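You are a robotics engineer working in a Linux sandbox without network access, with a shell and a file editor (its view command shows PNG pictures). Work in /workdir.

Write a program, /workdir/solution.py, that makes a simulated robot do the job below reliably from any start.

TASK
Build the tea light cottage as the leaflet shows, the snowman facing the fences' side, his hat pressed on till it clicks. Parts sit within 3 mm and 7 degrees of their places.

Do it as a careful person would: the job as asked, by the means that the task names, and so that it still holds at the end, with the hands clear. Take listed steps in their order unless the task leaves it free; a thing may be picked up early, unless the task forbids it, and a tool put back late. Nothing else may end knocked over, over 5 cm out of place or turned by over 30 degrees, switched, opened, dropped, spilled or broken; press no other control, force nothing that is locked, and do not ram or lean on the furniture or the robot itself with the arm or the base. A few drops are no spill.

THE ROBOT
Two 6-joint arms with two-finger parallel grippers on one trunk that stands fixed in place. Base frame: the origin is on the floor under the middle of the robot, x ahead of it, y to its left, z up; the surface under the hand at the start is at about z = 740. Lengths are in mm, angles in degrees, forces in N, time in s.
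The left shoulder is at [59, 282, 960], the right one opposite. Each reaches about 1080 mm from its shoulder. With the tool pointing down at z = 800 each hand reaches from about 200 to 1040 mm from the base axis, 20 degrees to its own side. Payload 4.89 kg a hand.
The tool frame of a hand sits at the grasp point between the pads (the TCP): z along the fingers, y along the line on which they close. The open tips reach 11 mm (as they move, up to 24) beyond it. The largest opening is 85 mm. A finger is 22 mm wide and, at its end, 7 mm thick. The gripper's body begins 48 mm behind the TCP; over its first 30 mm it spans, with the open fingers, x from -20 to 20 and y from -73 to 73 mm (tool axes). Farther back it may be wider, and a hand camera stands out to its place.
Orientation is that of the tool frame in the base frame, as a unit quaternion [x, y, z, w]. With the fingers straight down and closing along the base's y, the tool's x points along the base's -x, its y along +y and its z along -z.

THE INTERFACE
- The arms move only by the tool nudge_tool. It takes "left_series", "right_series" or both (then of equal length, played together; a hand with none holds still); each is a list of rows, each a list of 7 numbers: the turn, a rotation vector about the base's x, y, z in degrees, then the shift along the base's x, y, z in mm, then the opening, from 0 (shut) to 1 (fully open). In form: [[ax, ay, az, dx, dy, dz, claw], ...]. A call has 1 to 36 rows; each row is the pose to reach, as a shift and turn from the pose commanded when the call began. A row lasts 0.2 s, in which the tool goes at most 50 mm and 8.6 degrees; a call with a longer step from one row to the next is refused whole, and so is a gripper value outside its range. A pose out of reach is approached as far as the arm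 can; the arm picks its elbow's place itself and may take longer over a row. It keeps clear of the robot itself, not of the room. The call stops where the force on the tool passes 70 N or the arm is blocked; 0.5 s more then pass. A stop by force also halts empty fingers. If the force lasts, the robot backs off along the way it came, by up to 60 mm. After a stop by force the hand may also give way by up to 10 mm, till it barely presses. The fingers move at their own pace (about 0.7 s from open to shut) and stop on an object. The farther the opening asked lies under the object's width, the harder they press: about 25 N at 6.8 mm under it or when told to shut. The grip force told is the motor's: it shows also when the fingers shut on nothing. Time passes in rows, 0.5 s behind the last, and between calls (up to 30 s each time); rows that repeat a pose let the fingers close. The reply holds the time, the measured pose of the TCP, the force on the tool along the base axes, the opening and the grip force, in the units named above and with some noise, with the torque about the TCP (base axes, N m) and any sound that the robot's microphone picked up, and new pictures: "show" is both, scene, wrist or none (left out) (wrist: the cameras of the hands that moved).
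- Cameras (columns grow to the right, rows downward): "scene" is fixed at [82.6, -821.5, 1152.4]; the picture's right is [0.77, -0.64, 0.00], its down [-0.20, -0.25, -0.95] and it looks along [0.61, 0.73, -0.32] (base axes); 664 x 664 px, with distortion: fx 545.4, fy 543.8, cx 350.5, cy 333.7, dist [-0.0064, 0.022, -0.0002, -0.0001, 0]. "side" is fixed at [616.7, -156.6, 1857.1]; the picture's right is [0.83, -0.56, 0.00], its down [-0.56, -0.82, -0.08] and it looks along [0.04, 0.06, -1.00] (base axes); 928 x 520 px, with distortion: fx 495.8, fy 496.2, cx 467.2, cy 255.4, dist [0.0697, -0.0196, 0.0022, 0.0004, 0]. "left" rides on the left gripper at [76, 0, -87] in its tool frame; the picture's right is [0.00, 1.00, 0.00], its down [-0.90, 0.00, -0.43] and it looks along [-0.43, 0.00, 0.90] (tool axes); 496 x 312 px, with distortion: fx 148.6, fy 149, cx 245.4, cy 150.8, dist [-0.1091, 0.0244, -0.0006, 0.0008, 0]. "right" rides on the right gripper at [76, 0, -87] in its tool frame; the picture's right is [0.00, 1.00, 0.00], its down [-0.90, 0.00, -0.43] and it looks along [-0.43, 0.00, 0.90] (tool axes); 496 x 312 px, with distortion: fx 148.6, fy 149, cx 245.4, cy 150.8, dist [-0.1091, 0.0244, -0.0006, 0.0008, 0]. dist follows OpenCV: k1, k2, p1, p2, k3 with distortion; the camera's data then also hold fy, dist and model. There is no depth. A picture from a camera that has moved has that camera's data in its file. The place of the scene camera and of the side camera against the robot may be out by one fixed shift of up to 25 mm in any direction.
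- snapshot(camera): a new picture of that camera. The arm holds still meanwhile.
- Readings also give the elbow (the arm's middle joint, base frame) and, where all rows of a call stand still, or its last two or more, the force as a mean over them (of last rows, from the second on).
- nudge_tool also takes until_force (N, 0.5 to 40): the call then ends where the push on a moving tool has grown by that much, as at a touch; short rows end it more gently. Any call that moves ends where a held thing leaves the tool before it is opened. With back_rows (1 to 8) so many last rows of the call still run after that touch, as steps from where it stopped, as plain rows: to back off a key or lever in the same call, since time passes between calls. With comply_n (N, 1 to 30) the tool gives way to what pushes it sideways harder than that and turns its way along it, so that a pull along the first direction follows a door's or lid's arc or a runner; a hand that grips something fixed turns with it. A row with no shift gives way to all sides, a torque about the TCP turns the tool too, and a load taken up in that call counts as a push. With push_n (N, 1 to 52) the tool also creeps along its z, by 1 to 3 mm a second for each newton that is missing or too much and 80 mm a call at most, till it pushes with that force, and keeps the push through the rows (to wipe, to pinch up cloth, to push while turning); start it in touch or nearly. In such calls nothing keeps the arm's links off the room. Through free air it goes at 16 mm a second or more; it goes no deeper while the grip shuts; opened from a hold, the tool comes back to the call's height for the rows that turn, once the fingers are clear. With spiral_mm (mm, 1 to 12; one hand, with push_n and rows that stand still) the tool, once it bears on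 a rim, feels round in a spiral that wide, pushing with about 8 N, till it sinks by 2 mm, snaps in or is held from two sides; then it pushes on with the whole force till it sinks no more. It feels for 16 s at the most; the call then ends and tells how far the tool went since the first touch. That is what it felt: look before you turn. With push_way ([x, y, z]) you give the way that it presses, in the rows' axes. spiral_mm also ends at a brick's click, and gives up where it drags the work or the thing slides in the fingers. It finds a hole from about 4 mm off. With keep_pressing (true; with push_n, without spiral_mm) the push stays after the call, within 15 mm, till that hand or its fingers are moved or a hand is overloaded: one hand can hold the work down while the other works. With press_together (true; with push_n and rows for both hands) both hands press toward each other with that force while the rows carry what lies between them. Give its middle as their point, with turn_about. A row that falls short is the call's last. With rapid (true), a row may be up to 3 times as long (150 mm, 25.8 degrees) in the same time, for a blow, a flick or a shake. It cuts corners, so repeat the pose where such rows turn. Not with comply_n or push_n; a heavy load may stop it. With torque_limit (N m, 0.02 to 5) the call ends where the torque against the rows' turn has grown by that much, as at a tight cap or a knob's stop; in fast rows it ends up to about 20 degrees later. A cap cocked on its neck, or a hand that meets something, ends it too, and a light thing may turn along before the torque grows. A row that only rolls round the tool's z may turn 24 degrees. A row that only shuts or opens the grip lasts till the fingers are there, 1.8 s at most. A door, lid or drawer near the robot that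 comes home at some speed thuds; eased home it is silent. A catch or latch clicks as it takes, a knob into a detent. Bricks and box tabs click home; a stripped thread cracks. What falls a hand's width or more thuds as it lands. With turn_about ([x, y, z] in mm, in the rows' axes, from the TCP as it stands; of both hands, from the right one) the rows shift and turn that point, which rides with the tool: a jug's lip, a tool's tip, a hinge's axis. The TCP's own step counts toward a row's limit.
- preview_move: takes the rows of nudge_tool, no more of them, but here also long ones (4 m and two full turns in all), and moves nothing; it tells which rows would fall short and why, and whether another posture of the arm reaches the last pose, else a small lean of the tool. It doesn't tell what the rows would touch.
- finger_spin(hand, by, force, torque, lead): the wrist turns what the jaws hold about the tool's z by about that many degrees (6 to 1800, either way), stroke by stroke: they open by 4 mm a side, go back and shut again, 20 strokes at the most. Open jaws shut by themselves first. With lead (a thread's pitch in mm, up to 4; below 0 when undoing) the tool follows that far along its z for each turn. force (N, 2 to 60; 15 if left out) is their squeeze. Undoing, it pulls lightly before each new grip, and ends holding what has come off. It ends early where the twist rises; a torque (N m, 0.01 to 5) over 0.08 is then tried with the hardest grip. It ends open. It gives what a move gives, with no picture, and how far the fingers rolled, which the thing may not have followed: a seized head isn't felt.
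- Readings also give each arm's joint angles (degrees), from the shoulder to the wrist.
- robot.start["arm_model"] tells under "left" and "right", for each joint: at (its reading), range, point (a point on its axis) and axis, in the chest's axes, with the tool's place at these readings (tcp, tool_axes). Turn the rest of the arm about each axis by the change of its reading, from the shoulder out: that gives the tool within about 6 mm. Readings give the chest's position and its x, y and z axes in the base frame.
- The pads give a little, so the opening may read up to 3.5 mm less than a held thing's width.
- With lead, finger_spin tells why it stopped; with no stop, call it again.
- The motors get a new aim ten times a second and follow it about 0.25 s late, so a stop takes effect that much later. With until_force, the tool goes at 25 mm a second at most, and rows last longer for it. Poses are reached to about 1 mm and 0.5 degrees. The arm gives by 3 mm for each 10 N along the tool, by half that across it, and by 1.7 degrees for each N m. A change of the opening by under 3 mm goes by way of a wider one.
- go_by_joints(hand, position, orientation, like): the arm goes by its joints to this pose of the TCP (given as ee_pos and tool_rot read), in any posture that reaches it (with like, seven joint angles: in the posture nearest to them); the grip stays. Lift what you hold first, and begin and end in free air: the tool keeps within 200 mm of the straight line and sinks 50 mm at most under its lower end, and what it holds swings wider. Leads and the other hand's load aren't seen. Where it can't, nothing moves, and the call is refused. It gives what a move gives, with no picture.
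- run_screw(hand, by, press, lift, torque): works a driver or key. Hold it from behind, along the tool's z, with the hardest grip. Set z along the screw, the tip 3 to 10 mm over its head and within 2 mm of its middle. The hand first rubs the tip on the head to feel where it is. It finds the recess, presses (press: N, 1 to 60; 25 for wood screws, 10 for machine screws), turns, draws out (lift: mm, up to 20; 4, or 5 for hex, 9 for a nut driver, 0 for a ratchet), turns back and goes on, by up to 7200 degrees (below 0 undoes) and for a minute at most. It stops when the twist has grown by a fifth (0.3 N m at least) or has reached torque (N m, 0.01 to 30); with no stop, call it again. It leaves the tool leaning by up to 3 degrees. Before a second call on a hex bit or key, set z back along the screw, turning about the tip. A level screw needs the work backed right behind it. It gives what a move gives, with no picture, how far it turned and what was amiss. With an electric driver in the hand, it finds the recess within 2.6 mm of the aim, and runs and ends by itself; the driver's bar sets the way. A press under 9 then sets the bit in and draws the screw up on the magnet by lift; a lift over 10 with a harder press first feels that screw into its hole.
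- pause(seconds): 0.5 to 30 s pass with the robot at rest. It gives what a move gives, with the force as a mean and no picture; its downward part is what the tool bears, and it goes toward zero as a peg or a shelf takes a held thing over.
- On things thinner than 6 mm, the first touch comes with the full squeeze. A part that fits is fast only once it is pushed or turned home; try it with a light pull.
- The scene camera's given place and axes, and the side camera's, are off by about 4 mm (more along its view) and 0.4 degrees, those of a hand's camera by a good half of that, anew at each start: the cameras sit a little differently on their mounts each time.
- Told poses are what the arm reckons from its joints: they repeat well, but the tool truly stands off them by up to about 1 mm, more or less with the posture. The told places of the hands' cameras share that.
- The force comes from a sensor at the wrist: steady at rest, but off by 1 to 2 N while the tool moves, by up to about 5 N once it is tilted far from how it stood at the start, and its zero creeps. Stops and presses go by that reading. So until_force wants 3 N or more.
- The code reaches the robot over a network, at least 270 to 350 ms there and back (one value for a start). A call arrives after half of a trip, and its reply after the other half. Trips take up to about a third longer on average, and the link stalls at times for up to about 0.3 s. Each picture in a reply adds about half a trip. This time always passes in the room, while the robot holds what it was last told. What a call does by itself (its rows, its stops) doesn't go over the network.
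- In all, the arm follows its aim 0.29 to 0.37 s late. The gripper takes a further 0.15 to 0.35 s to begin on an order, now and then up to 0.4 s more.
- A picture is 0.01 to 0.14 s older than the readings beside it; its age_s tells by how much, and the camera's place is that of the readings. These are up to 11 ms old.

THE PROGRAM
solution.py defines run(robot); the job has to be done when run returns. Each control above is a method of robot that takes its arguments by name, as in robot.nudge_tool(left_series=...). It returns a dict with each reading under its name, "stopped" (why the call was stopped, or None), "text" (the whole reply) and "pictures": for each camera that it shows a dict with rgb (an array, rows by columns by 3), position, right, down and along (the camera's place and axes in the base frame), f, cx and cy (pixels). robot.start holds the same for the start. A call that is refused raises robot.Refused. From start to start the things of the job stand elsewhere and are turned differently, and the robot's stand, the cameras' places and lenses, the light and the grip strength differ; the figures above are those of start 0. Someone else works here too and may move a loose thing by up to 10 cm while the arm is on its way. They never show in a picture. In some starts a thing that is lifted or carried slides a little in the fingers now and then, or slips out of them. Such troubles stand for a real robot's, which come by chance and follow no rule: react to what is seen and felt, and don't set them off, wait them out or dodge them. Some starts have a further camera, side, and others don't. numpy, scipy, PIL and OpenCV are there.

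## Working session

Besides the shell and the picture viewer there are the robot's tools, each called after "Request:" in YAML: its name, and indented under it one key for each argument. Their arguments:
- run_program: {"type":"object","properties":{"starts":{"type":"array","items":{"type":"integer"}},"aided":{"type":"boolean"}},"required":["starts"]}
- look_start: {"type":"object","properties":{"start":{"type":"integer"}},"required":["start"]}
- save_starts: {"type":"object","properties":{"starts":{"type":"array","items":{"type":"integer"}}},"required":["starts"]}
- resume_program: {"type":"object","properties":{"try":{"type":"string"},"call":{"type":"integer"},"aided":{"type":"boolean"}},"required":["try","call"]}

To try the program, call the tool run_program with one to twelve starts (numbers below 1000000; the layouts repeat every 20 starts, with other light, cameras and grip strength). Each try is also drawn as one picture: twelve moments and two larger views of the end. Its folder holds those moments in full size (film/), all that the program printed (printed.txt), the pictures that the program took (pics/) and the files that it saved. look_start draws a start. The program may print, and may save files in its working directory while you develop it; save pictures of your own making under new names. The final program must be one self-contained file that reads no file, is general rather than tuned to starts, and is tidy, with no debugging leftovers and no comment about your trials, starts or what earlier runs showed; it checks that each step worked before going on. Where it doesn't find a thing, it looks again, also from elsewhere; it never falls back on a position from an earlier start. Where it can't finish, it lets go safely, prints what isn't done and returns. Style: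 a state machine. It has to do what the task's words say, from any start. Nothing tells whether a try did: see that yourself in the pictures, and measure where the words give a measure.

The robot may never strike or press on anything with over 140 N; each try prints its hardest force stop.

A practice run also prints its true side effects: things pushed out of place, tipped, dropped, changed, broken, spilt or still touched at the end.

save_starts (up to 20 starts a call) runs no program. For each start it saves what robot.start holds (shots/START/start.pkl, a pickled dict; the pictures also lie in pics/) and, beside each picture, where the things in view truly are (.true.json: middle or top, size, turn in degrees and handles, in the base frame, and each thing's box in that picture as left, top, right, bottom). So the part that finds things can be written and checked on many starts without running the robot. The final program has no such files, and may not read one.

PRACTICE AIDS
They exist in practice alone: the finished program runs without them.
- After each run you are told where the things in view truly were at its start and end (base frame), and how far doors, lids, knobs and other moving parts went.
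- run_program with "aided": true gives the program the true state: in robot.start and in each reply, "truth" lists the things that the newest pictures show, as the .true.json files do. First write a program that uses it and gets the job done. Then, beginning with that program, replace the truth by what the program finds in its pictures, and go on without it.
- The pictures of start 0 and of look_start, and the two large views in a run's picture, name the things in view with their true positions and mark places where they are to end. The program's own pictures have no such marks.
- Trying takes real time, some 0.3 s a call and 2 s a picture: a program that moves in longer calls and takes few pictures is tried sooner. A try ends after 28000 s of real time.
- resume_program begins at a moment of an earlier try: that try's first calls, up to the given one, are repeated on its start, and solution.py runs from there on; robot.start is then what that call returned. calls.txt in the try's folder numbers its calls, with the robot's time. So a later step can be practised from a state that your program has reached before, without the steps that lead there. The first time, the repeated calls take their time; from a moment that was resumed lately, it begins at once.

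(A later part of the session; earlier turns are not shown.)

View /workdir/pics/sides0.png

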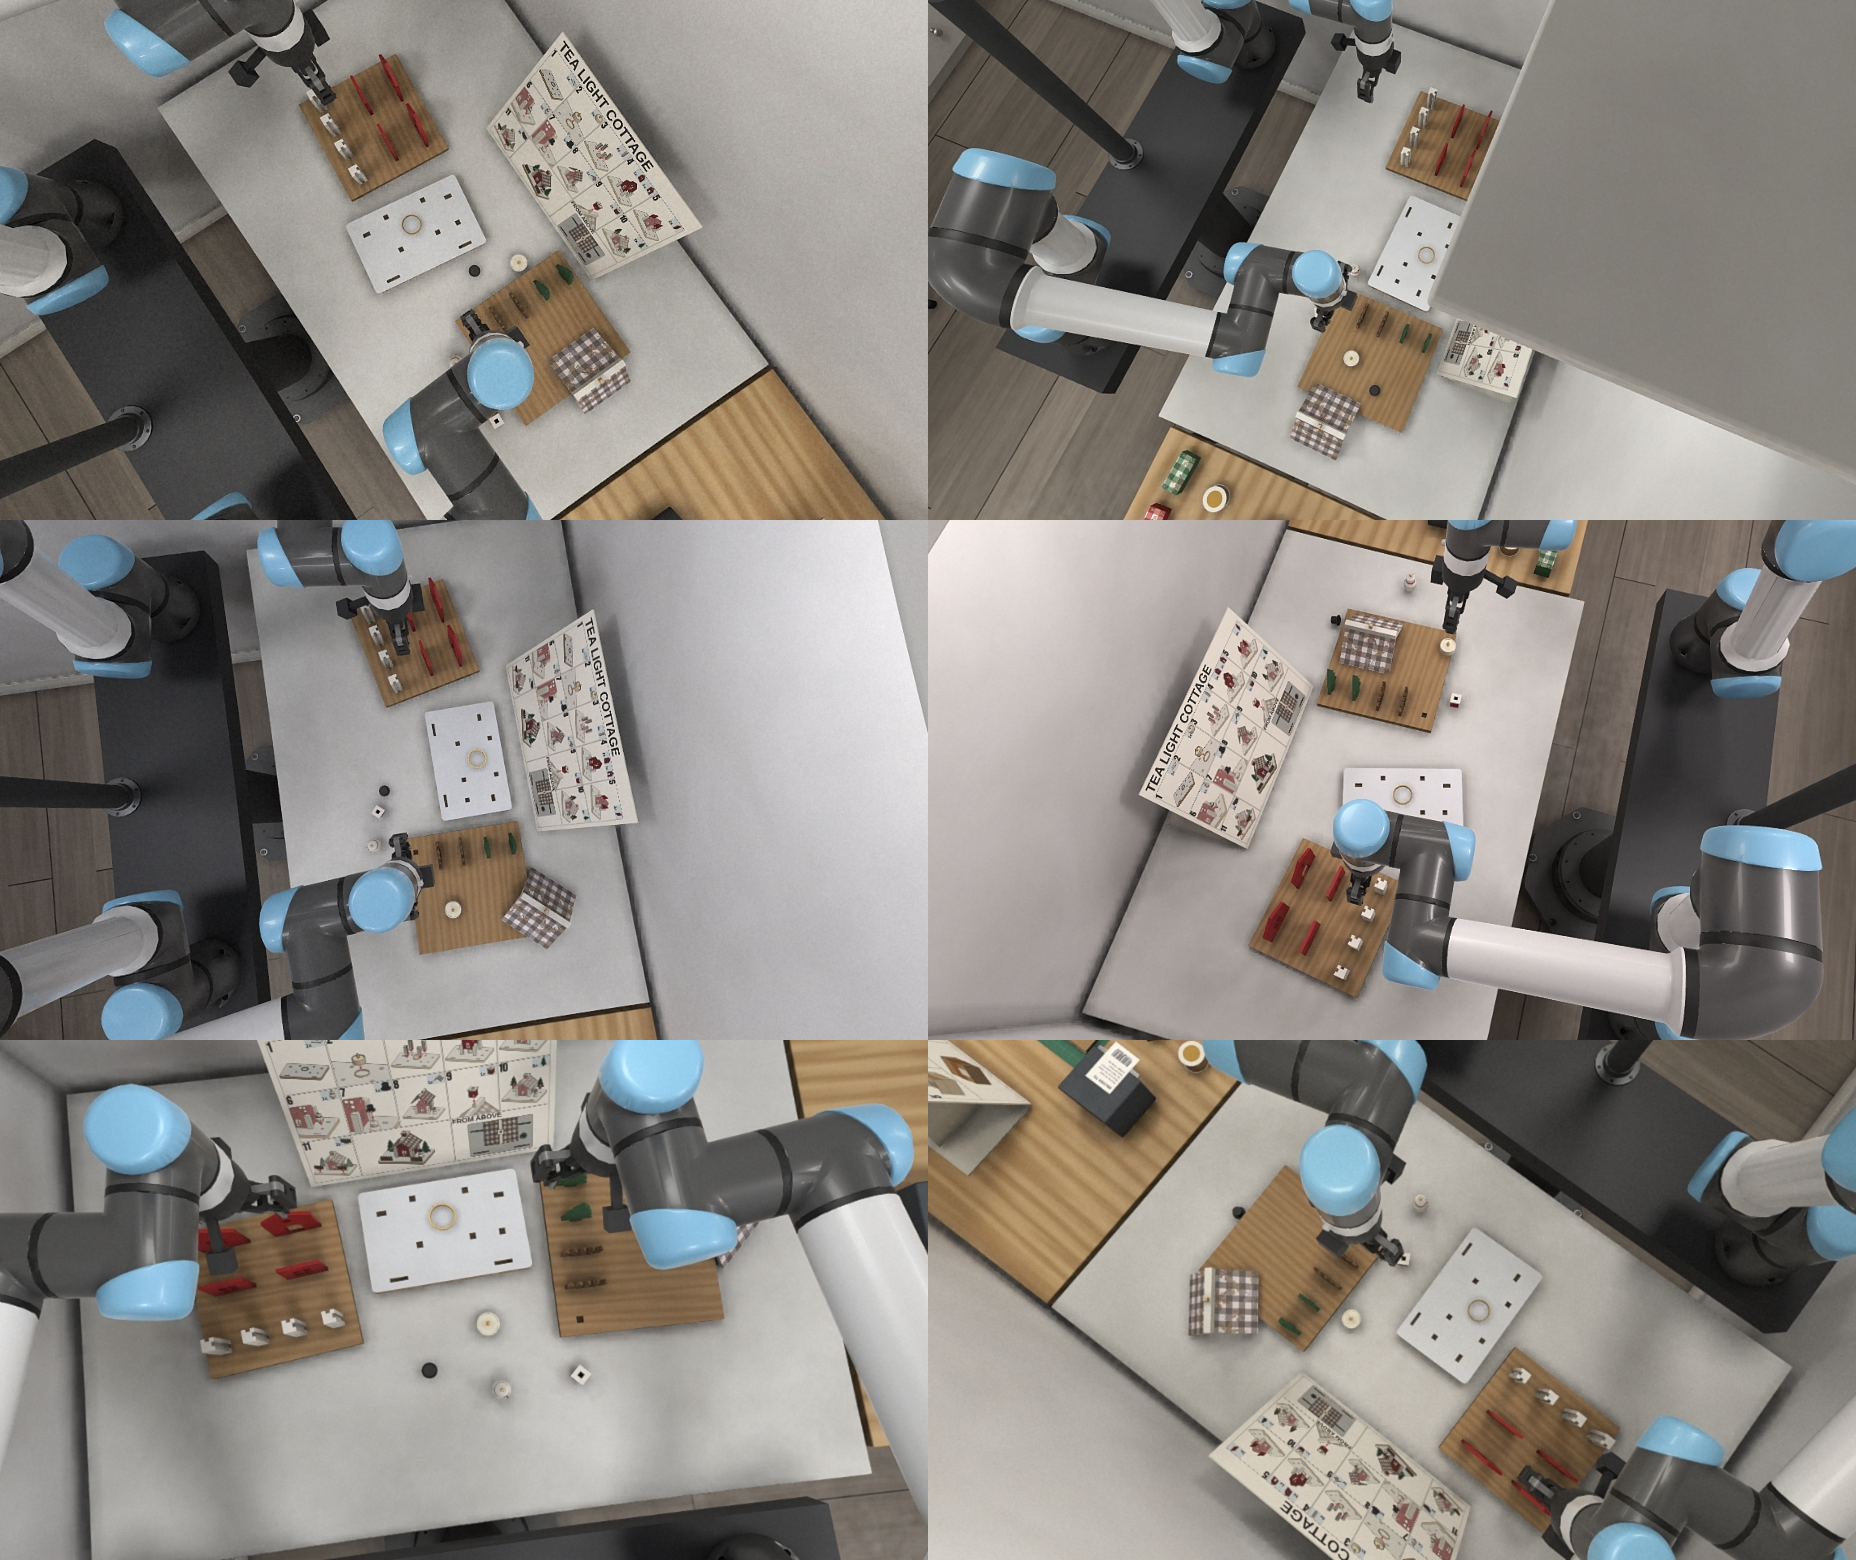

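View /workdir/pics/scenes0.png

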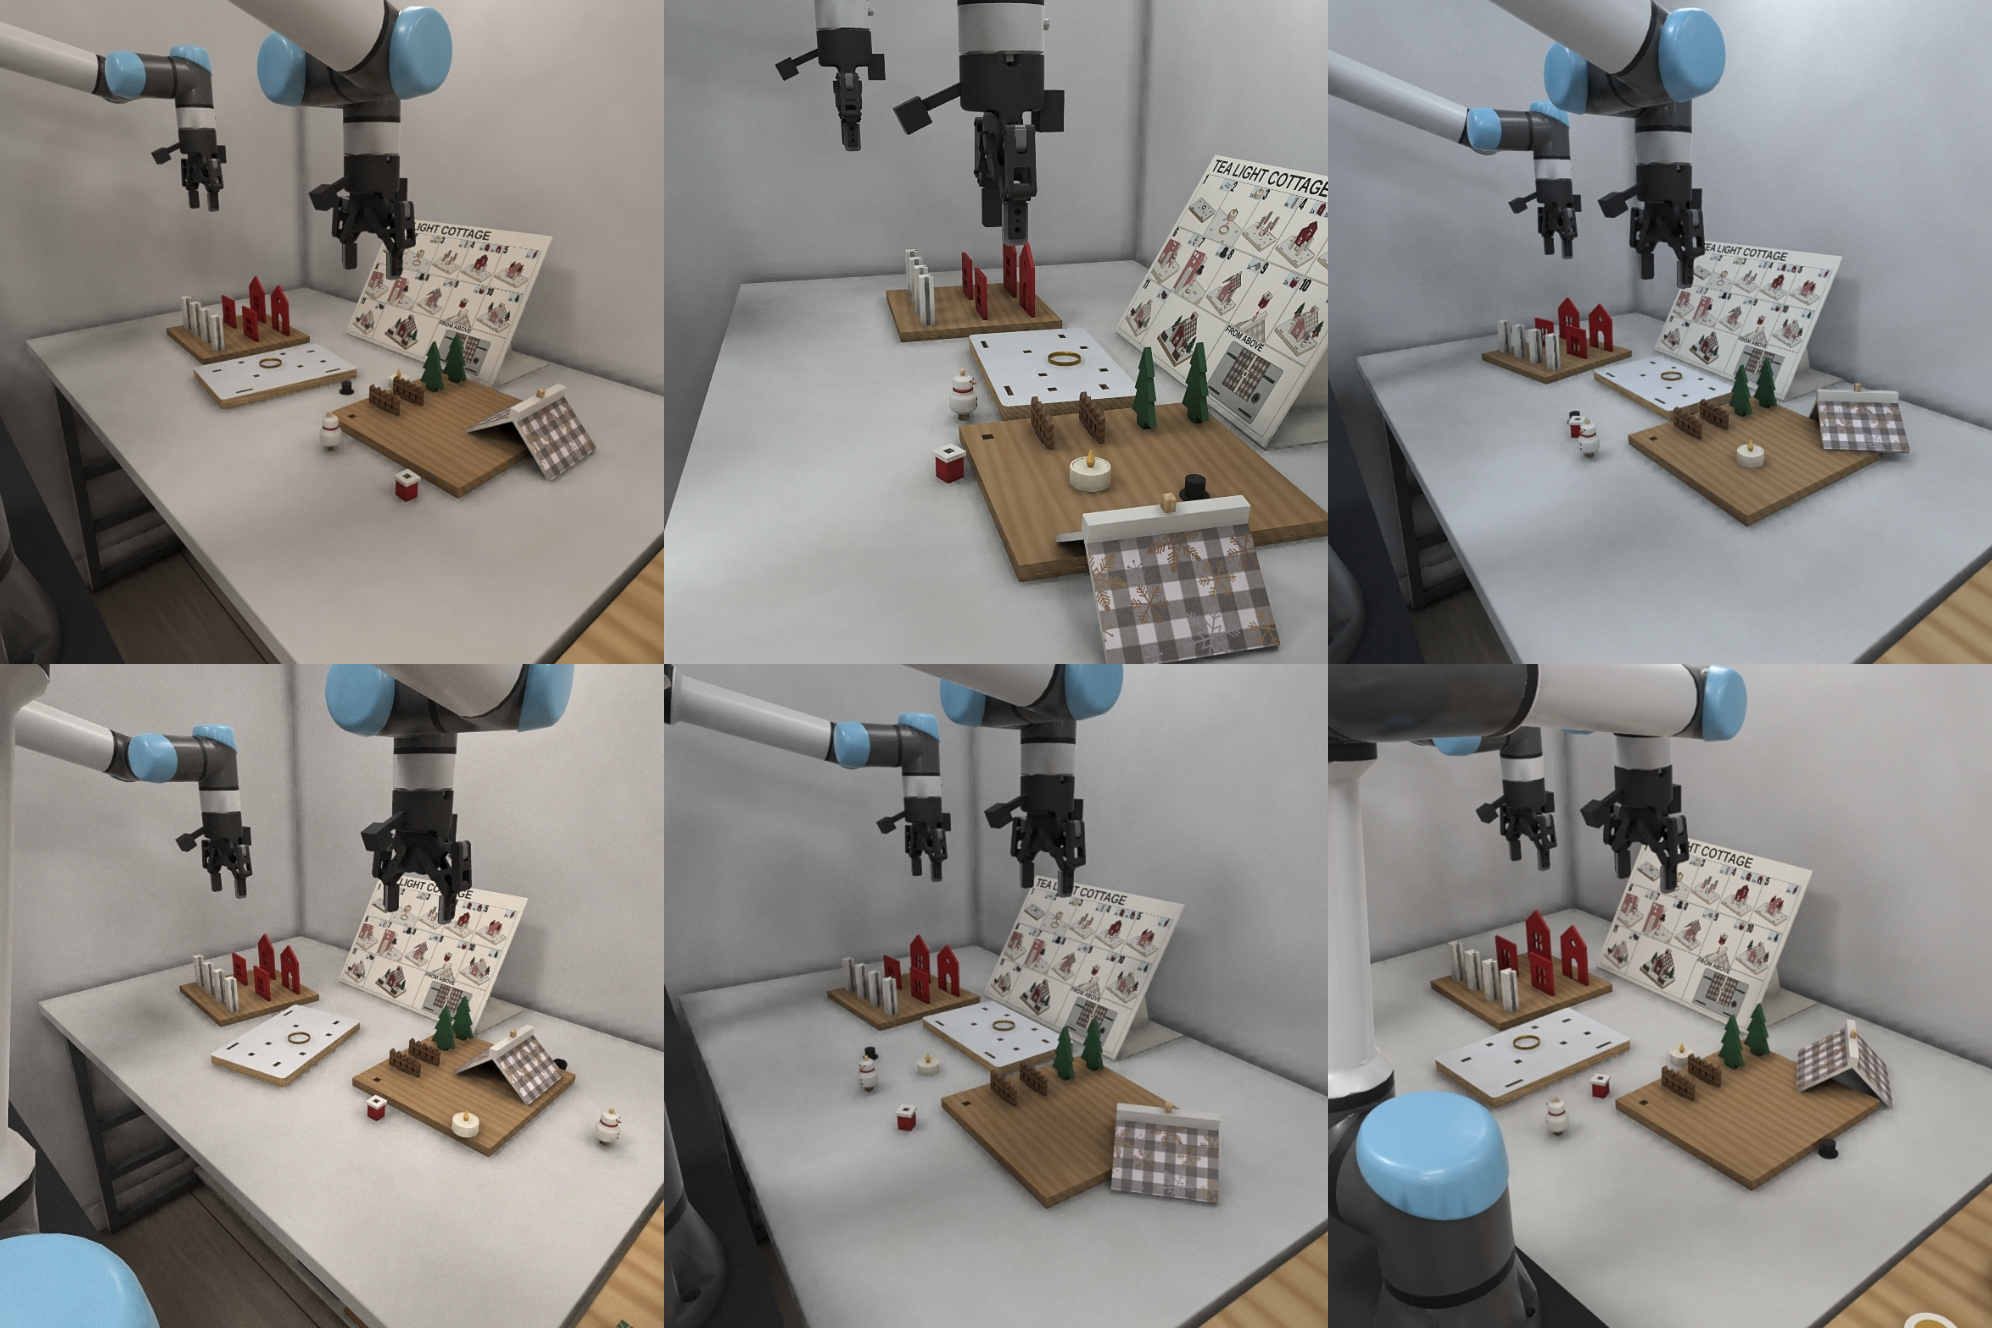

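```bash
cd /workdir; cat > show_truth.py <<'E'
import json,glob,sys,pickle
import numpy as np
for s in range(20):
    seen={}
    for f in glob.glob(f'shots/{s}/pics/*.true.json'):
        for t in json.load(open(f))['things']:
            seen[(t['name'],tuple(t['centre']))]=t
    d=pickle.load(open(f'shots/{s}/start.pkl','rb'))
    o=[]
    done=set()
    for k in sorted(seen):
        t=seen[k]
        n=t['name'].split()[-1] if 'gable' not in t['name'] else t['name'].split()[0]
        if n in done or n in('wall','window','fir','post'): continue
        done.add(n)
        o.append('%s %d,%d,%d y%d%s'%(n,*t['centre'],t['yaw'],(' t%d'%t['tilt']) if t['tilt'] else ''))
    print(s,'; '.join(o))
    print('     L',d['left_ee_pos'],d['left_tool_rot'],'R',d['right_ee_pos'],d['right_tool_rot'],d['chest position'],'f',d['pictures']['left']['f'],d['pictures']['right']['f'],d['pictures']['scene']['f'],d['pictures']['left']['rgb'].shape)
E
python3 show_truth.py
```

```text
0 light 761,-173,757 y-177; plinth 609,10,752 y-9; door 745,199,807 y-95; roof 753,-458,791 y-89 t7; fence 651,-250,768 y-90; chimney 527,-423,754 y86
     L [619.5, 281.5, 1049.0] [0.0, 1.0, 0.0, 0.0] R [607.9, -263.3, 1000.1] [0.0, 1.0, 0.0, 0.0] [0.0, -0.0, 960.0] f 148.6 148.6 545.4 (312, 496, 3)
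1 light 668,-257,773 y-102; plinth 719,62,752 y-92; door 755,313,807 y-90; roof 668,-420,791 y-92 t7; fence 651,-150,768 y-90; chimney 547,-184,754 y-63
     L [494.8, 327.3, 1029.6] [0.0, 1.0, 0.0, 0.0] R [607.5, -166.1, 988.8] [-0.001, 1.0, 0.0, 0.0] [-0.2, -0.0, 960.1] f 148.6 148.6 807.2 (312, 496, 3)
2 light 615,-378,773 y45; plinth 705,-36,752 y-89; door 716,238,807 y-77; roof 820,-405,791 y49 t7; fence 601,-250,768 y-90; chimney 472,-125,754 y48
     L [610.7, 221.2, 999.9] [0.0, 1.0, 0.0, 0.0] R [557.5, -253.1, 1013.1] [0.0, 1.0, 0.0, 0.0] [-0.1, 0.1, 959.8] f 148.6 148.6 533.3 (312, 496, 3)
3 light 634,-273,773 y168; plinth 631,139,752 y-164; door 792,342,807 y-98; roof 816,-235,800 y-89; fence 698,-101,768 y-89; chimney 581,-144,754 y-177
     L [641.2, 336.6, 1021.6] [0.0, 1.0, 0.0, 0.0] R [617.0, -178.8, 1072.8] [0.0, 1.0, 0.0, 0.0] [-0.1, 0.1, 959.9] f 148.6 148.6 539.0 (312, 496, 3)
4 light 499,-84,757 y-2; plinth 665,-32,752 y-88; door 696,211,807 y-84; roof 633,-487,791 y-136 t7; fence 542,-251,768 y-91; chimney 397,-221,754 y43
     L [655.7, 214.3, 1027.0] [0.0, 1.0, 0.0, -0.001] R [640.0, -216.0, 1064.9] [0.0, 1.0, 0.0, 0.001] [0.0, -0.1, 960.1] f 148.6 148.6 580.4 (312, 496, 3)
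5 light 641,-114,757 y53; plinth 473,57,752 y1; door 697,242,807 y-91; roof 775,-341,791 y129 t7; fence 551,-200,768 y-90; chimney 481,-104,754 y28
     L [667.6, 325.4, 983.8] [0.0, 1.0, 0.0, 0.0] R [541.7, -145.3, 1079.2] [0.0, 1.0, 0.0, 0.0] [0.0, -0.2, 960.0] f 148.6 148.6 854.3 (312, 496, 3)
6 light 591,-440,757 y175; plinth 643,18,752 y158; door 733,286,807 y-74; roof 787,-319,791 y151 t7; fence 592,-194,768 y-89; chimney 624,-298,770 y-122
     L [629.8, 366.8, 994.0] [0.0, 1.0, 0.0, 0.0] R [662.6, -243.0, 1026.9] [0.001, 1.0, 0.0, 0.0] [-0.1, 0.0, 960.1] f 148.6 148.6 828.5 (312, 496, 3)
7 light 640,-493,757 y180; plinth 592,-39,752 y14; door 696,218,807 y-75; roof 526,-511,791 y84 t7; fence 547,-237,768 y-88; chimney 483,-295,770 y75
     L [634.4, 271.6, 1007.8] [0.0, 1.0, 0.0, -0.001] R [585.4, -254.3, 1069.7] [0.0, 1.0, 0.0, 0.0] [-0.1, 0.0, 960.1] f 148.6 148.6 787.1 (312, 496, 3)
8 light 532,-452,757 y-161; plinth 700,1,752 y-93; door 734,278,807 y-77; roof 740,-435,791 y-28 t7; fence 591,-207,768 y-89; chimney 536,-276,770 y-152
     L [533.5, 172.3, 1062.0] [-0.001, 1.0, 0.0, -0.001] R [559.4, -324.8, 993.2] [0.0, 1.0, 0.001, -0.001] [-0.1, 0.0, 960.0] f 148.6 148.6 923.6 (312, 496, 3)
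9 light 463,-499,757 y75; plinth 479,-40,752 y154; door 692,182,807 y-92; roof 671,-453,791 y62 t7; fence 547,-245,768 y-90; chimney 504,-397,770 y-105
     L [574.7, 165.2, 1090.0] [-0.001, 1.0, -0.001, 0.0] R [671.6, -342.3, 1042.5] [-0.001, 1.0, 0.0, 0.0] [-0.0, 0.1, 960.0] f 148.6 148.6 871.3 (312, 496, 3)
10 light 428,-434,757 y-148; plinth 616,-33,752 y-175; door 702,239,807 y-81; roof 736,-445,791 y-90 t7; fence 551,-250,768 y-90; chimney 540,-389,770 y174
     L [553.8, 231.6, 1016.5] [0.0, 1.0, 0.0, -0.001] R [575.1, -250.3, 1058.5] [0.0, 1.0, 0.0, 0.0] [0.1, 0.0, 960.1] f 148.6 148.6 549.2 (312, 496, 3)
11 light 423,-480,757 y166; plinth 561,-48,752 y22; door 676,203,807 y-97; roof 639,-458,791 y93 t7; fence 551,-250,768 y-90; chimney 715,-303,770 y74
     L [532.9, 172.8, 1053.5] [0.0, 1.0, 0.0, 0.0] R [606.6, -274.4, 1013.5] [0.0, 1.0, 0.0, 0.0] [0.3, -0.1, 960.1] f 148.6 148.6 616.1 (312, 496, 3)
12 light 549,-378,773 y55; plinth 559,15,752 y7; door 730,251,807 y-83; roof 737,-397,791 y90 t7; fence 601,-200,768 y-90; chimney 818,-274,754 y113
     L [613.1, 344.7, 1072.2] [0.002, 1.0, 0.0, 0.001] R [604.9, -248.5, 1019.7] [0.001, 1.0, 0.0, 0.0] [-0.0, 0.0, 960.1] f 148.6 148.6 560.5 (312, 496, 3)
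13 light 409,-425,757 y-48; plinth 618,-36,752 y-180; door 696,260,807 y-74; roof 654,-457,791 y65 t7; fence 551,-250,768 y-90; chimney 480,-381,770 y150
     L [538.4, 286.2, 1084.0] [0.0, 1.0, 0.0, 0.0] R [548.9, -265.8, 1067.3] [0.0, 1.0, 0.0, 0.0] [0.0, 0.2, 960.0] f 148.6 148.6 570.9 (312, 496, 3)
14 light 779,-371,757 y-103; plinth 611,-26,752 y-87; door 676,263,807 y-70; roof 647,-480,798 y-38 t10; fence 551,-250,768 y-90; chimney 406,-115,754 y-1
     L [691.1, 302.7, 1001.5] [0.0, 1.0, 0.0, 0.0] R [668.2, -245.8, 1023.2] [0.0, 1.0, 0.0, 0.0] [-0.1, -0.1, 959.9] f 148.6 148.6 569.5 (312, 496, 3)
15 light 406,-326,757 y165; plinth 657,-28,752 y-96; door 685,205,807 y-95; roof 680,-457,800 y-19; fence 551,-250,768 y-90; chimney 550,-528,754 y-76
     L [550.6, 322.6, 1058.3] [0.001, 1.0, 0.0, 0.0] R [541.7, -143.5, 1039.8] [0.0, 1.0, 0.0, 0.0] [-0.1, -0.0, 960.0] f 148.6 148.6 595.7 (312, 496, 3)
16 light 467,-509,757 y121; plinth 628,-17,752 y-95; door 685,213,807 y-94; roof 709,-454,791 y164 t7; fence 551,-250,768 y-90; chimney 501,-174,754 y98
     L [510.6, 231.0, 1065.0] [0.0, 1.0, 0.0, 0.0] R [558.6, -209.1, 1050.3] [0.0, 1.0, 0.0, 0.0] [0.1, -0.1, 959.9] f 148.6 148.6 897.5 (312, 496, 3)
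17 light 505,-438,764 y115 t36; plinth 613,14,752 y-87; door 677,257,807 y-88; roof 631,-442,796 y174 t11; fence 551,-200,768 y-90; chimney 536,-321,770 y-125
     L [534.3, 377.4, 1020.4] [0.001, 1.0, 0.0, 0.0] R [615.7, -216.1, 1041.0] [0.0, 1.0, 0.0, 0.0] [0.1, -0.0, 960.0] f 148.6 148.6 759.2 (312, 496, 3)
18 light 443,-373,757 y161; plinth 653,-39,752 y-84; door 650,213,807 y-95; roof 721,-461,794 y40 t10; fence 550,-257,768 y-90; chimney 796,-282,754 y114
     L [667.4, 269.9, 1064.9] [0.0, 1.0, 0.0, -0.001] R [608.7, -345.6, 1048.8] [-0.001, 1.0, 0.0, 0.0] [-0.0, -0.1, 959.8] f 148.6 148.6 554.2 (312, 496, 3)
19 light 584,-236,757 y-154; plinth 567,10,752 y98; door 796,245,807 y-95; roof 774,-450,795 y5 t10; fence 701,-200,768 y-90; chimney 953,-256,751 y88 t85
     L [647.0, 239.0, 1041.6] [0.0, 1.0, 0.0, 0.0] R [536.3, -162.1, 1080.4] [-0.001, 1.0, 0.001, 0.0] [0.1, 0.1, 960.0] f 148.6 148.6 811.7 (312, 496, 3)
```

Request:
look_start:
  start: 19

```text
time: 0.0
left_ee_pos: [647.0, 239.0, 1041.6]
left_tool_rot: [0.0, 1.0, 0.0, 0.0]
left_contact_force: [0.0, 0.0, 0.0]
left_torque: [0.0, 0.0, 0.0]
left_width: 85.1
left_gripper_force: 0.0
left_joint angles: [4.5, 15.9, 0.0, 86.6, 102.5, 90.0, 4.5]
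left_elbow: [176.0, 404.1, 1369.0]
right_ee_pos: [536.3, -162.1, 1080.4]
right_tool_rot: [-0.001, 1.0, 0.001, 0.0]
right_contact_force: [0.0, 0.0, 0.0]
right_torque: [0.0, 0.0, 0.0]
right_width: 85.1
right_gripper_force: 0.1
right_joint angles: [14.1, 5.0, 0.0, 93.9, 99.0, 90.0, 14.0]
right_elbow: [93.9, -404.1, 1382.9]
chest position: [0.1, 0.1, 960.0]
chest axes: [[1.0, 0.0, 0.0], [0.0, 1.0, 0.0], [0.0, 0.0, 1.0]]
pictures: runs/002_start19/pics/000_scene.png, runs/002_start19/pics/000_right.png, runs/002_start19/pics/000_left.png, runs/002_start19/pics/000_side.png
```

```bash
cd /workdir; mkdir -p dev; cat > dev/camlib.py <<'E'
import numpy as np, cv2, pickle, json
class Cam:
    def __init__(s,p):
        s.pos=np.array(p['position'],float)
        s.R=np.array([p['right'],p['down'],p['along']],float)
        s.K=np.array([[p['f'],0,p['cx']],[0,p['fy'],p['cy']],[0,0,1]])
        s.d=np.array(p['dist'],float); s.rgb=p.get('rgb')
    def proj(s,P):
        P=np.atleast_2d(np.array(P,float)); c=(P-s.pos)@s.R.T
        x=c[:,0]/c[:,2]; y=c[:,1]/c[:,2]; r2=x*x+y*y; k1,k2,p1,p2,k3=s.d
        g=1+k1*r2+k2*r2*r2+k3*r2**3
        xd=x*g+2*p1*x*y+p2*(r2+2*x*x); yd=y*g+p1*(r2+2*y*y)+2*p2*x*y
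        return np.stack([s.K[0,0]*xd+s.K[0,2],s.K[1,1]*yd+s.K[1,2]],1)
    def ray(s,uv):
        uv=np.atleast_2d(np.array(uv,float))
        n=cv2.undistortPointsIter(uv.reshape(-1,1,2),s.K,s.d,None,None,(3,50,1e-9)).reshape(-1,2)
        r=np.c_[n,np.ones(len(n))]@s.R
        return r/np.linalg.norm(r,axis=1)[:,None]
    def onz(s,uv,z):
        r=s.ray(uv); return s.pos+r*((z-s.pos[2])/r[:,2])[:,None]
def tri(obs):
    A=np.zeros((3,3));b=np.zeros(3)
    for c,uv in obs:
        r=c.ray(uv)[0];M=np.eye(3)-np.outer(r,r);A+=M;b+=M@c.pos
    return np.linalg.solve(A,b)
def start(s): return pickle.load(open(f'/workdir/shots/{s}/start.pkl','rb'))
E
cd dev; python3 -c "
from camlib import *
d=start(0);a=Cam(d['pictures']['scene']);b=Cam(d['pictures']['side'])
print(tri([(a,(552,235)),(b,(703,231))]))
print(tri([(a,(492,385)),(b,(593,277))]))
print(tri([(a,(344,334)),(b,(487,128))]))
print(b.onz((562,32),1005))
"
```

```text
[1005.46311887 -292.22576443 1007.22074557]
[ 868.46161442 -284.51984616  744.36865448]
[865.160326   134.13925679 735.28984379]
[[1013.80295646  128.23108683 1005.        ]]
```

View /workdir/runs/002_start19/pics/000_scene.png

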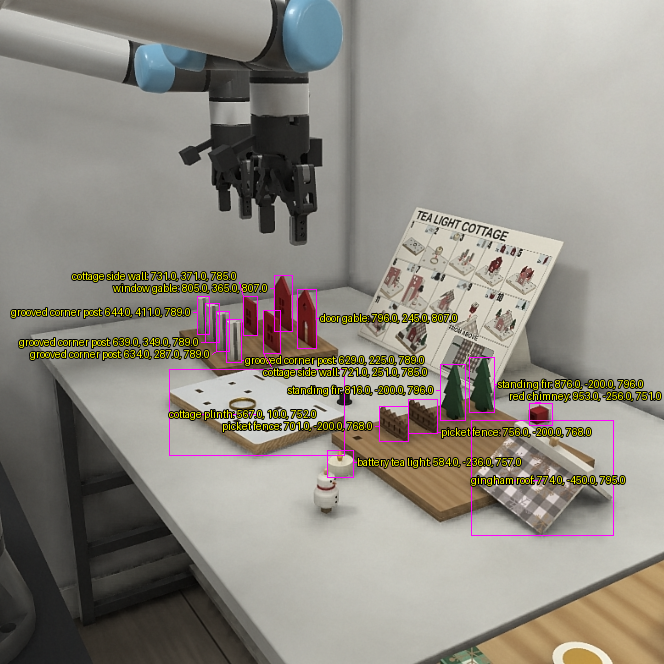

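```bash
cd /workdir; cat > solution.py <<'E'
import numpy as np, pickle
from scipy.spatial.transform import Rotation as Rot

class Arm:
    def __init__(s, robot, side):
        s.r=robot; s.side=side
        s.p=np.array(robot.start[side+'_ee_pos'],float); s.R=Rot.from_quat(robot.start[side+'_tool_rot']); s.g=1.0
    def go(s,p,R=None,g=None,**kw):
        p=np.array(p,float); R=R or s.R; g=s.g if g is None else g
        rv=(R*s.R.inv()).as_rotvec(degrees=True); d=p-s.p
        n=int(max(1,np.ceil(np.linalg.norm(d)/40),np.ceil(np.linalg.norm(rv)/8)))
        rows=[[*(rv*k/n),*(d*k/n),g] for k in range(1,n+1)]
        rows.append(rows[-1])
        rep=s.r.nudge_tool(**{s.side+'_series':[[float(x) for x in r] for r in rows]},**kw)
        s.p,s.R,s.g=p,R,g
        print(rep['text'])
        return rep
DOWN=Rot.from_quat([0,1,0,0])
def run(robot):
    R=Arm(robot,'right'); L=Arm(robot,'left')
    pics=[]
    n=np.array([-0.88,0,0.47]); up=np.array([0.47,0,0.88]); o=np.array([866,-75,740.])
    L.go([500,450,1050])
    # camera looks along -n
    tilt=90-28-25.4
    Rt=Rot.from_euler('y',-tilt,degrees=True)*DOWN
    for h in (250,175):
      for y in ((-140,-70,0,70,140) if h==250 else (140,70,0,-70,-140)):
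        c=o+up*h+np.array([0,y,0])+n*150
        p=c-Rt.apply([76,0,-87])
        rep=R.go(p,Rt,0.0,show='wrist')
        pics.append(rep['pictures']['right'])
    R.go([600,-300,1050],DOWN,1.0)
    pickle.dump(pics,open('pics.pkl','wb'))
E
```

```text
(no output)
```

```bash
cd /workdir; python3 - <<'E'
s=open('solution.py').read()
s=s.replace("for h in (250,175):","for h in (240,170,110):").replace("((-140,-70,0,70,140) if h==250 else (140,70,0,-70,-140))","{240:(-160,-80,0,80,160),170:(160,80,0,-80,-160),110:(-50,0,60,120)}[h]").replace("n*150","n*155").replace("R.go(p,Rt,0.0,show","R.go(p,Rt,1.0,show").replace("    R.go([600,-300,1050],DOWN,1.0)","    R.go(R.p+[-50,0,150]);R.go([600,-300,1050],DOWN,1.0)")
open('solution.py','w').write(s)
E
```

```text
(no output)
```

Request:
run_program:
  starts: [0]
  aided: true

```text
start 0: the program ran to its end; ended at 36 s after 17 calls; force stops 0; side effects: none; picture: runs/003_start0/film.png
truly, at the start (base frame, mm): cottage plinth middle [609.0, 10.0, 752.0], turned -9.0 degrees; battery tea light middle [761.0, -173.0, 757.0], turned -177.0 degrees; grooved corner post middle [595.0, 367.0, 789.0], turned -95.0 degrees; grooved corner post middle [589.0, 305.0, 789.0], turned -95.0 degrees; grooved corner post middle [583.0, 244.0, 789.0], turned -95.0 degrees; grooved corner post middle [578.0, 182.0, 789.0], turned -95.0 degrees; door gable middle [745.0, 199.0, 807.0], turned -95.0 degrees; window gable middle [756.0, 319.0, 807.0], turned -95.0 degrees; cottage side wall middle [670.0, 206.0, 785.0], turned -95.0 degrees; standing fir middle [826.0, -250.0, 796.0], turned -90.0 degrees; picket fence middle [706.0, -250.0, 768.0], turned -90.0 degrees; cottage side wall middle [682.0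, 326.0, 785.0], turned -95.0 degrees; standing fir middle [766.0, -250.0, 796.0], turned -90.0 degrees; picket fence middle [651.0, -250.0, 768.0], turned -90.0 degrees; gingham roof middle [753.0, -458.0, 791.0], turned -89.0 degrees; red chimney middle [527.0, -423.0, 754.0], turned 86.0 degrees
truly, at the end (base frame, mm): cottage plinth middle [609.0, 10.0, 752.0], turned -9.0 degrees; battery tea light middle [761.0, -173.0, 757.0], turned -177.0 degrees; grooved corner post middle [595.0, 367.0, 789.0], turned -95.0 degrees; grooved corner post middle [589.0, 305.0, 789.0], turned -95.0 degrees; grooved corner post middle [583.0, 244.0, 789.0], turned -95.0 degrees; grooved corner post middle [578.0, 182.0, 789.0], turned -95.0 degrees; door gable middle [745.0, 199.0, 807.0], turned -95.0 degrees; window gable middle [756.0, 319.0, 807.0], turned -95.0 degrees; cottage side wall middle [670.0, 206.0, 785.0], turned -95.0 degrees; standing fir middle [826.0, -250.0, 796.0], turned -90.0 degrees; picket fence middle [706.0, -250.0, 768.0], turned -90.0 degrees; cottage side wall middle [682.0, 326.0, 785.0], turned -95.0 degrees; standing fir middle [766.0, -250.0, 796.0], turned -90.0 degrees; picket fence middle [651.0, -250.0, 768.0], turned -90.0 degrees; gingham roof middle [753.0, -458.0, 791.0], turned -89.0 degrees; red chimney middle [527.0, -423.0, 754.0], turned 86.0 degrees
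 153.3, 101.3, 15.4]
right_elbow: [386.0, -299.0, 1205.2]
right joints allow a turn about the tool's z of: [160.0, -190.0]
chest position: [0.0, -0.0, 960.0]
chest axes: [[1.0, 0.0001, 0.0], [-0.0001, 1.0, 0.0001], [0.0, -0.0001, 1.0]]
time: 30.0
left_ee_pos: [499.6, 449.9, 1049.6]
left_tool_rot: [0.0, 1.0, 0.0, 0.0]
left_contact_force: [-0.3, -0.3, 0.6]
left_torque: [0.02, -0.04, 0.01]
left_width: 85.2
left_gripper_force: 0.1
left_joint angles: [-21.6, -8.4, 0.0, 111.5, 103.1, 90.0, -21.6]
left_elbow: [5.0, 391.2, 1380.0]
right_ee_pos: [893.4, 21.0, 884.9]
right_tool_rot: [-0.002, 0.949, 0.001, 0.316]
right_contact_force: [2.6, -0.1, 0.9]
right_torque: [0.03, 0.32, 0.02]
right_width: 85.2
right_gripper_force: 0.0
right_joint angles: [23.2, 59.0, 0.0, 54.5, 148.0, 103.6, 18.8]
right_elbow: [391.9, -270.0, 1179.1]
right joints allow a turn about the tool's z of: [150.0, -190.0]
chest position: [0.0, -0.0, 960.0]
chest axes: [[1.0, 0.0, 0.0], [0.0, 1.0, 0.0], [0.0, 0.0, 1.0]]
time: 32.2
left_ee_pos: [499.9, 449.5, 1049.6]
left_tool_rot: [0.0, 1.0, 0.0, 0.0]
left_contact_force: [0.3, -0.2, 0.4]
left_torque: [0.0, 0.03, 0.0]
left_width: 85.2
left_gripper_force: 0.1
left_joint angles: [-21.6, -8.4, 0.0, 111.5, 103.1, 90.0, -21.6]
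left_elbow: [5.0, 391.2, 1380.0]
right_ee_pos: [843.5, 20.6, 1035.0]
right_tool_rot: [-0.001, 0.949, 0.0, 0.316]
right_contact_force: [3.0, 0.7, 0.0]
right_torque: [-0.06, 0.29, -0.04]
right_width: 85.2
right_gripper_force: 0.0
right_joint angles: [24.6, 44.8, 0.0, 58.3, 137.4, 104.4, 20.1]
right_elbow: [329.0, -288.9, 1262.0]
right joints allow a turn about the tool's z of: [150.0, -190.0]
chest position: [0.0, -0.0, 960.0]
chest axes: [[1.0, 0.0, -0.0001], [0.0, 1.0, 0.0], [0.0001, 0.0, 1.0]]
time: 35.6
left_ee_pos: [499.9, 449.4, 1049.7]
left_tool_rot: [0.0, 1.0, 0.0, 0.0]
left_contact_force: [0.7, 0.7, 0.4]
left_torque: [-0.13, 0.09, 0.0]
left_width: 85.2
left_gripper_force: 0.1
left_joint angles: [-21.5, -8.4, 0.0, 111.5, 103.1, 90.0, -21.6]
left_elbow: [5.0, 391.2, 1380.0]
right_ee_pos: [598.5, -324.0, 1049.7]
right_tool_rot: [-0.002, 1.0, 0.002, 0.004]
right_contact_force: [0.0, 1.0, 0.0]
right_torque: [-0.14, 0.01, 0.0]
right_width: 85.2
right_gripper_force: 0.0
right_joint angles: [-4.2, 6.4, 0.0, 97.1, 104.0, 89.8, -4.4]
right_elbow: [107.1, -416.0, 1381.9]
right joints allow a turn about the tool's z of: [180.0, -170.0]
chest position: [0.0, -0.0, 960.0]
chest axes: [[1.0, -0.0001, 0.0], [0.0001, 1.0, 0.0], [0.0, 0.0, 1.0]]
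```

```bash
cd /workdir; ls runs/003_start0 runs/003_start0/pics; cat runs/003_start0/calls.txt; grep -v -E "left_|chest|torque|elbow|gripper_f|width|allow" runs/003_start0/printed.txt | head -150
```

```text
runs/003_start0:
calls.txt
film
film.png
pics
pics.pkl
printed.txt
solution.py

runs/003_start0/pics:
000_left.json
000_left.png
000_right.json
000_right.png
000_scene.json
000_scene.png
000_side.json
000_side.png
002_right.json
002_right.png
004_right.json
004_right.png
005_right.json
005_right.png
006_right.json
006_right.png
008_right.json
008_right.png
009_right.json
009_right.png
010_right.json
010_right.png
012_right.json
012_right.png
013_right.json
013_right.png
014_right.json
014_right.png
016_right.json
016_right.png
017_right.json
017_right.png
018_right.json
018_right.png
020_right.json
020_right.png
1 2.4 s nudge_tool
2 5.6 s nudge_tool
3 7.5 s nudge_tool
4 9.3 s nudge_tool
5 11.1 s nudge_tool
6 12.9 s nudge_tool
7 14.8 s nudge_tool
8 16.6 s nudge_tool
9 18.6 s nudge_tool
10 20.4 s nudge_tool
11 22.2 s nudge_tool
12 24.4 s nudge_tool
13 26.2 s nudge_tool
14 28.0 s nudge_tool
15 30.0 s nudge_tool
16 32.2 s nudge_tool
17 35.6 s nudge_tool
time: 2.4
right_ee_pos: [608.0, -263.2, 1000.1]
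right_tool_rot: [0.0, 1.0, 0.0, 0.0]
right_contact_force: [0.1, 0.2, 0.2]
right_joint angles: [2.4, 11.6, 0.0, 98.4, 110.1, 90.0, 2.4]
time: 5.6
right_ee_pos: [955.7, -235.2, 998.8]
right_tool_rot: [0.0, 0.95, -0.001, 0.313]
right_contact_force: [1.8, 0.5, 0.0]
right_joint angles: [3.9, 46.5, 0.0, 61.1, 144.1, 92.4, 3.1]
time: 7.5
right_ee_pos: [955.3, -154.9, 999.6]
right_tool_rot: [0.0, 0.949, -0.001, 0.314]
right_contact_force: [2.3, 0.2, 0.1]
right_joint angles: [9.8, 49.9, 0.0, 54.7, 140.8, 96.0, 7.8]
time: 9.3
right_ee_pos: [955.0, -74.9, 999.4]
right_tool_rot: [0.0, 0.949, -0.001, 0.314]
right_contact_force: [2.6, 0.1, 0.7]
right_joint angles: [15.4, 55.0, 0.0, 45.0, 135.6, 99.3, 12.4]
time: 11.1
right_ee_pos: [955.4, 5.0, 999.4]
right_tool_rot: [0.0, 0.949, -0.001, 0.314]
right_contact_force: [1.7, 0.1, 0.5]
right_joint angles: [20.6, 63.1, 0.0, 29.3, 127.1, 102.2, 16.7]
time: 12.9
right_ee_pos: [953.8, 60.4, 999.4]
right_tool_rot: [0.0, 0.949, -0.001, 0.314]
right_contact_force: [3.3, 0.0, 0.2]
right_joint angles: [24.0, 76.8, 0.0, 1.5, 112.4, 104.2, 19.6]
right hand out of reach, approached as far as the arm can: row 2 (row 2: joint 3 at its end (1 is at the shoulder); short by 24.0 mm and 0.0 degrees)
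time: 14.8
right_ee_pos: [921.4, 61.0, 937.8]
right_tool_rot: [0.0, 0.949, -0.001, 0.315]
right_contact_force: [2.9, 0.0, 0.6]
right_joint angles: [25.0, 64.6, 0.0, 35.2, 133.8, 104.7, 20.4]
time: 16.6
right_ee_pos: [921.4, -19.4, 937.5]
right_tool_rot: [-0.001, 0.949, 0.0, 0.316]
right_contact_force: [3.2, 0.4, 0.8]
right_joint angles: [19.8, 56.6, 0.0, 51.3, 143.1, 101.6, 16.0]
time: 18.6
right_ee_pos: [921.0, -99.7, 937.8]
right_tool_rot: [-0.001, 0.949, 0.0, 0.316]
right_contact_force: [2.5, 0.6, 0.2]
right_joint angles: [14.2, 51.2, 0.0, 61.9, 149.1, 98.4, 11.4]
time: 20.4
right_ee_pos: [921.6, -179.8, 937.8]
right_tool_rot: [-0.001, 0.949, 0.0, 0.316]
right_contact_force: [2.2, 1.0, 0.8]
right_joint angles: [8.3, 47.4, 0.0, 69.2, 153.1, 94.9, 6.5]
time: 22.2
right_ee_pos: [921.3, -259.2, 938.1]
right_tool_rot: [-0.001, 0.949, 0.0, 0.316]
right_contact_force: [2.4, -0.1, 0.2]
right_joint angles: [2.1, 44.7, 0.0, 74.4, 155.9, 91.1, 1.6]
time: 24.4
right_ee_pos: [892.9, -148.9, 884.6]
right_tool_rot: [-0.002, 0.949, 0.001, 0.316]
right_contact_force: [1.7, 1.0, 0.5]
right_joint angles: [11.0, 49.1, 0.0, 74.8, 160.3, 96.5, 8.8]
time: 26.2
right_ee_pos: [892.8, -98.8, 884.7]
right_tool_rot: [-0.002, 0.949, 0.001, 0.316]
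right_contact_force: [2.8, 0.4, 0.5]
right_joint angles: [14.8, 51.4, 0.0, 70.2, 157.5, 98.8, 11.8]
time: 28.0
right_ee_pos: [893.0, -39.1, 884.8]
right_tool_rot: [-0.002, 0.949, 0.001, 0.316]
right_contact_force: [2.2, -0.1, 0.5]
right_joint angles: [19.1, 54.8, 0.0, 63.2, 153.3, 101.3, 15.4]
time: 30.0
right_ee_pos: [893.4, 21.0, 884.9]
right_tool_rot: [-0.002, 0.949, 0.001, 0.316]
right_contact_force: [2.6, -0.1, 0.9]
right_joint angles: [23.2, 59.0, 0.0, 54.5, 148.0, 103.6, 18.8]
time: 32.2
right_ee_pos: [843.5, 20.6, 1035.0]
right_tool_rot: [-0.001, 0.949, 0.0, 0.316]
right_contact_force: [3.0, 0.7, 0.0]
right_joint angles: [24.6, 44.8, 0.0, 58.3, 137.4, 104.4, 20.1]
time: 35.6
right_ee_pos: [598.5, -324.0, 1049.7]
right_tool_rot: [-0.002, 1.0, 0.002, 0.004]
right_contact_force: [0.0, 1.0, 0.0]
right_joint angles: [-4.2, 6.4, 0.0, 97.1, 104.0, 89.8, -4.4]
```

```bash
cd /workdir/dev; cat > leaf.py <<'E'
from camlib import *
from scipy.optimize import minimize
from scipy.spatial.transform import Rotation as Rot
cams=[Cam(p) for p in pickle.load(open('../runs/003_start0/pics.pkl','rb'))]
imgs=np.array([c.rgb for c in cams]).astype(np.float32)
gm=cv2.cvtColor(np.median(imgs,0).astype(np.uint8),cv2.COLOR_RGB2GRAY)
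mask=(imgs.mean(3).max(0)>110).astype(np.uint8); mask=cv2.erode(mask,np.ones((5,5),np.uint8))
def rect(c,par,res):
    d,a,b=par
    R=Rot.from_euler('zy',[b,a],degrees=True)
    n=R.apply([-0.88,0,0.47]);up=R.apply([0.47,0,0.88]);rt=R.apply([0,-1,0])
    n/=np.linalg.norm(n);up/=np.linalg.norm(up)
    o=np.array([866+.47*150,-75,740+.88*150])+n*d
    u,v=np.meshgrid(np.arange(-220,220,res),np.arange(160,-160,-res))
    P=o+u[...,None]*rt+v[...,None]*up
    P=P.reshape(-1,3)
    uv=c.proj(P).reshape(*u.shape,2).astype(np.float32)
    cc=(P-c.pos)@c.R.T
    ok=(np.hypot(cc[:,0],cc[:,1])/cc[:,2]<1.3).reshape(u.shape)
    im=cv2.remap(c.rgb,uv[...,0],uv[...,1],cv2.INTER_CUBIC).astype(np.float32)
    m=cv2.remap(mask,uv[...,0],uv[...,1],cv2.INTER_NEAREST)*ok
    w=m/(np.linalg.norm(P-c.pos,axis=1).reshape(u.shape)/150)**4
    return im,w
def cost(par):
    r=[rect(c,par,2.5) for c in cams]
    g=np.array([i.mean(2)-cv2.GaussianBlur(i.mean(2),(0,0),4) for i,w in r]);w=np.array([w for i,w in r])
    m=(g*w).sum(0)/(w.sum(0)+1e-9)
    return (((g-m)**2)*w).sum()/(g*g*w).sum()
best=min((cost([d,0,0]),d) for d in range(-30,31,4));print(best)
r=minimize(cost,[best[1],0,0],method='Nelder-Mead',options=dict(initial_simplex=np.array([best[1],0,0])+np.vstack([np.zeros(3),np.eye(3)*2]),maxfev=120));print(r.x,r.fun)
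rr=[rect(c,r.x,0.22) for c in cams]
I=sum(i*w[...,None] for i,w in rr)/(sum(w for i,w in rr)[...,None]+1e-9)
I=I+1.5*(I-cv2.GaussianBlur(I,(0,0),4))
cv2.imwrite('../pics/leaflet.png',np.clip(I,0,255).astype(np.uint8)[...,::-1])
E
time python3 leaf.py
```

```text
(np.float64(0.2922846824126703), -18)
[-16.08923606   1.87710538  -0.4094727 ] 0.10540914853338058
real	0m28.110s
user	0m26.743s
sys	0m4.301s
```

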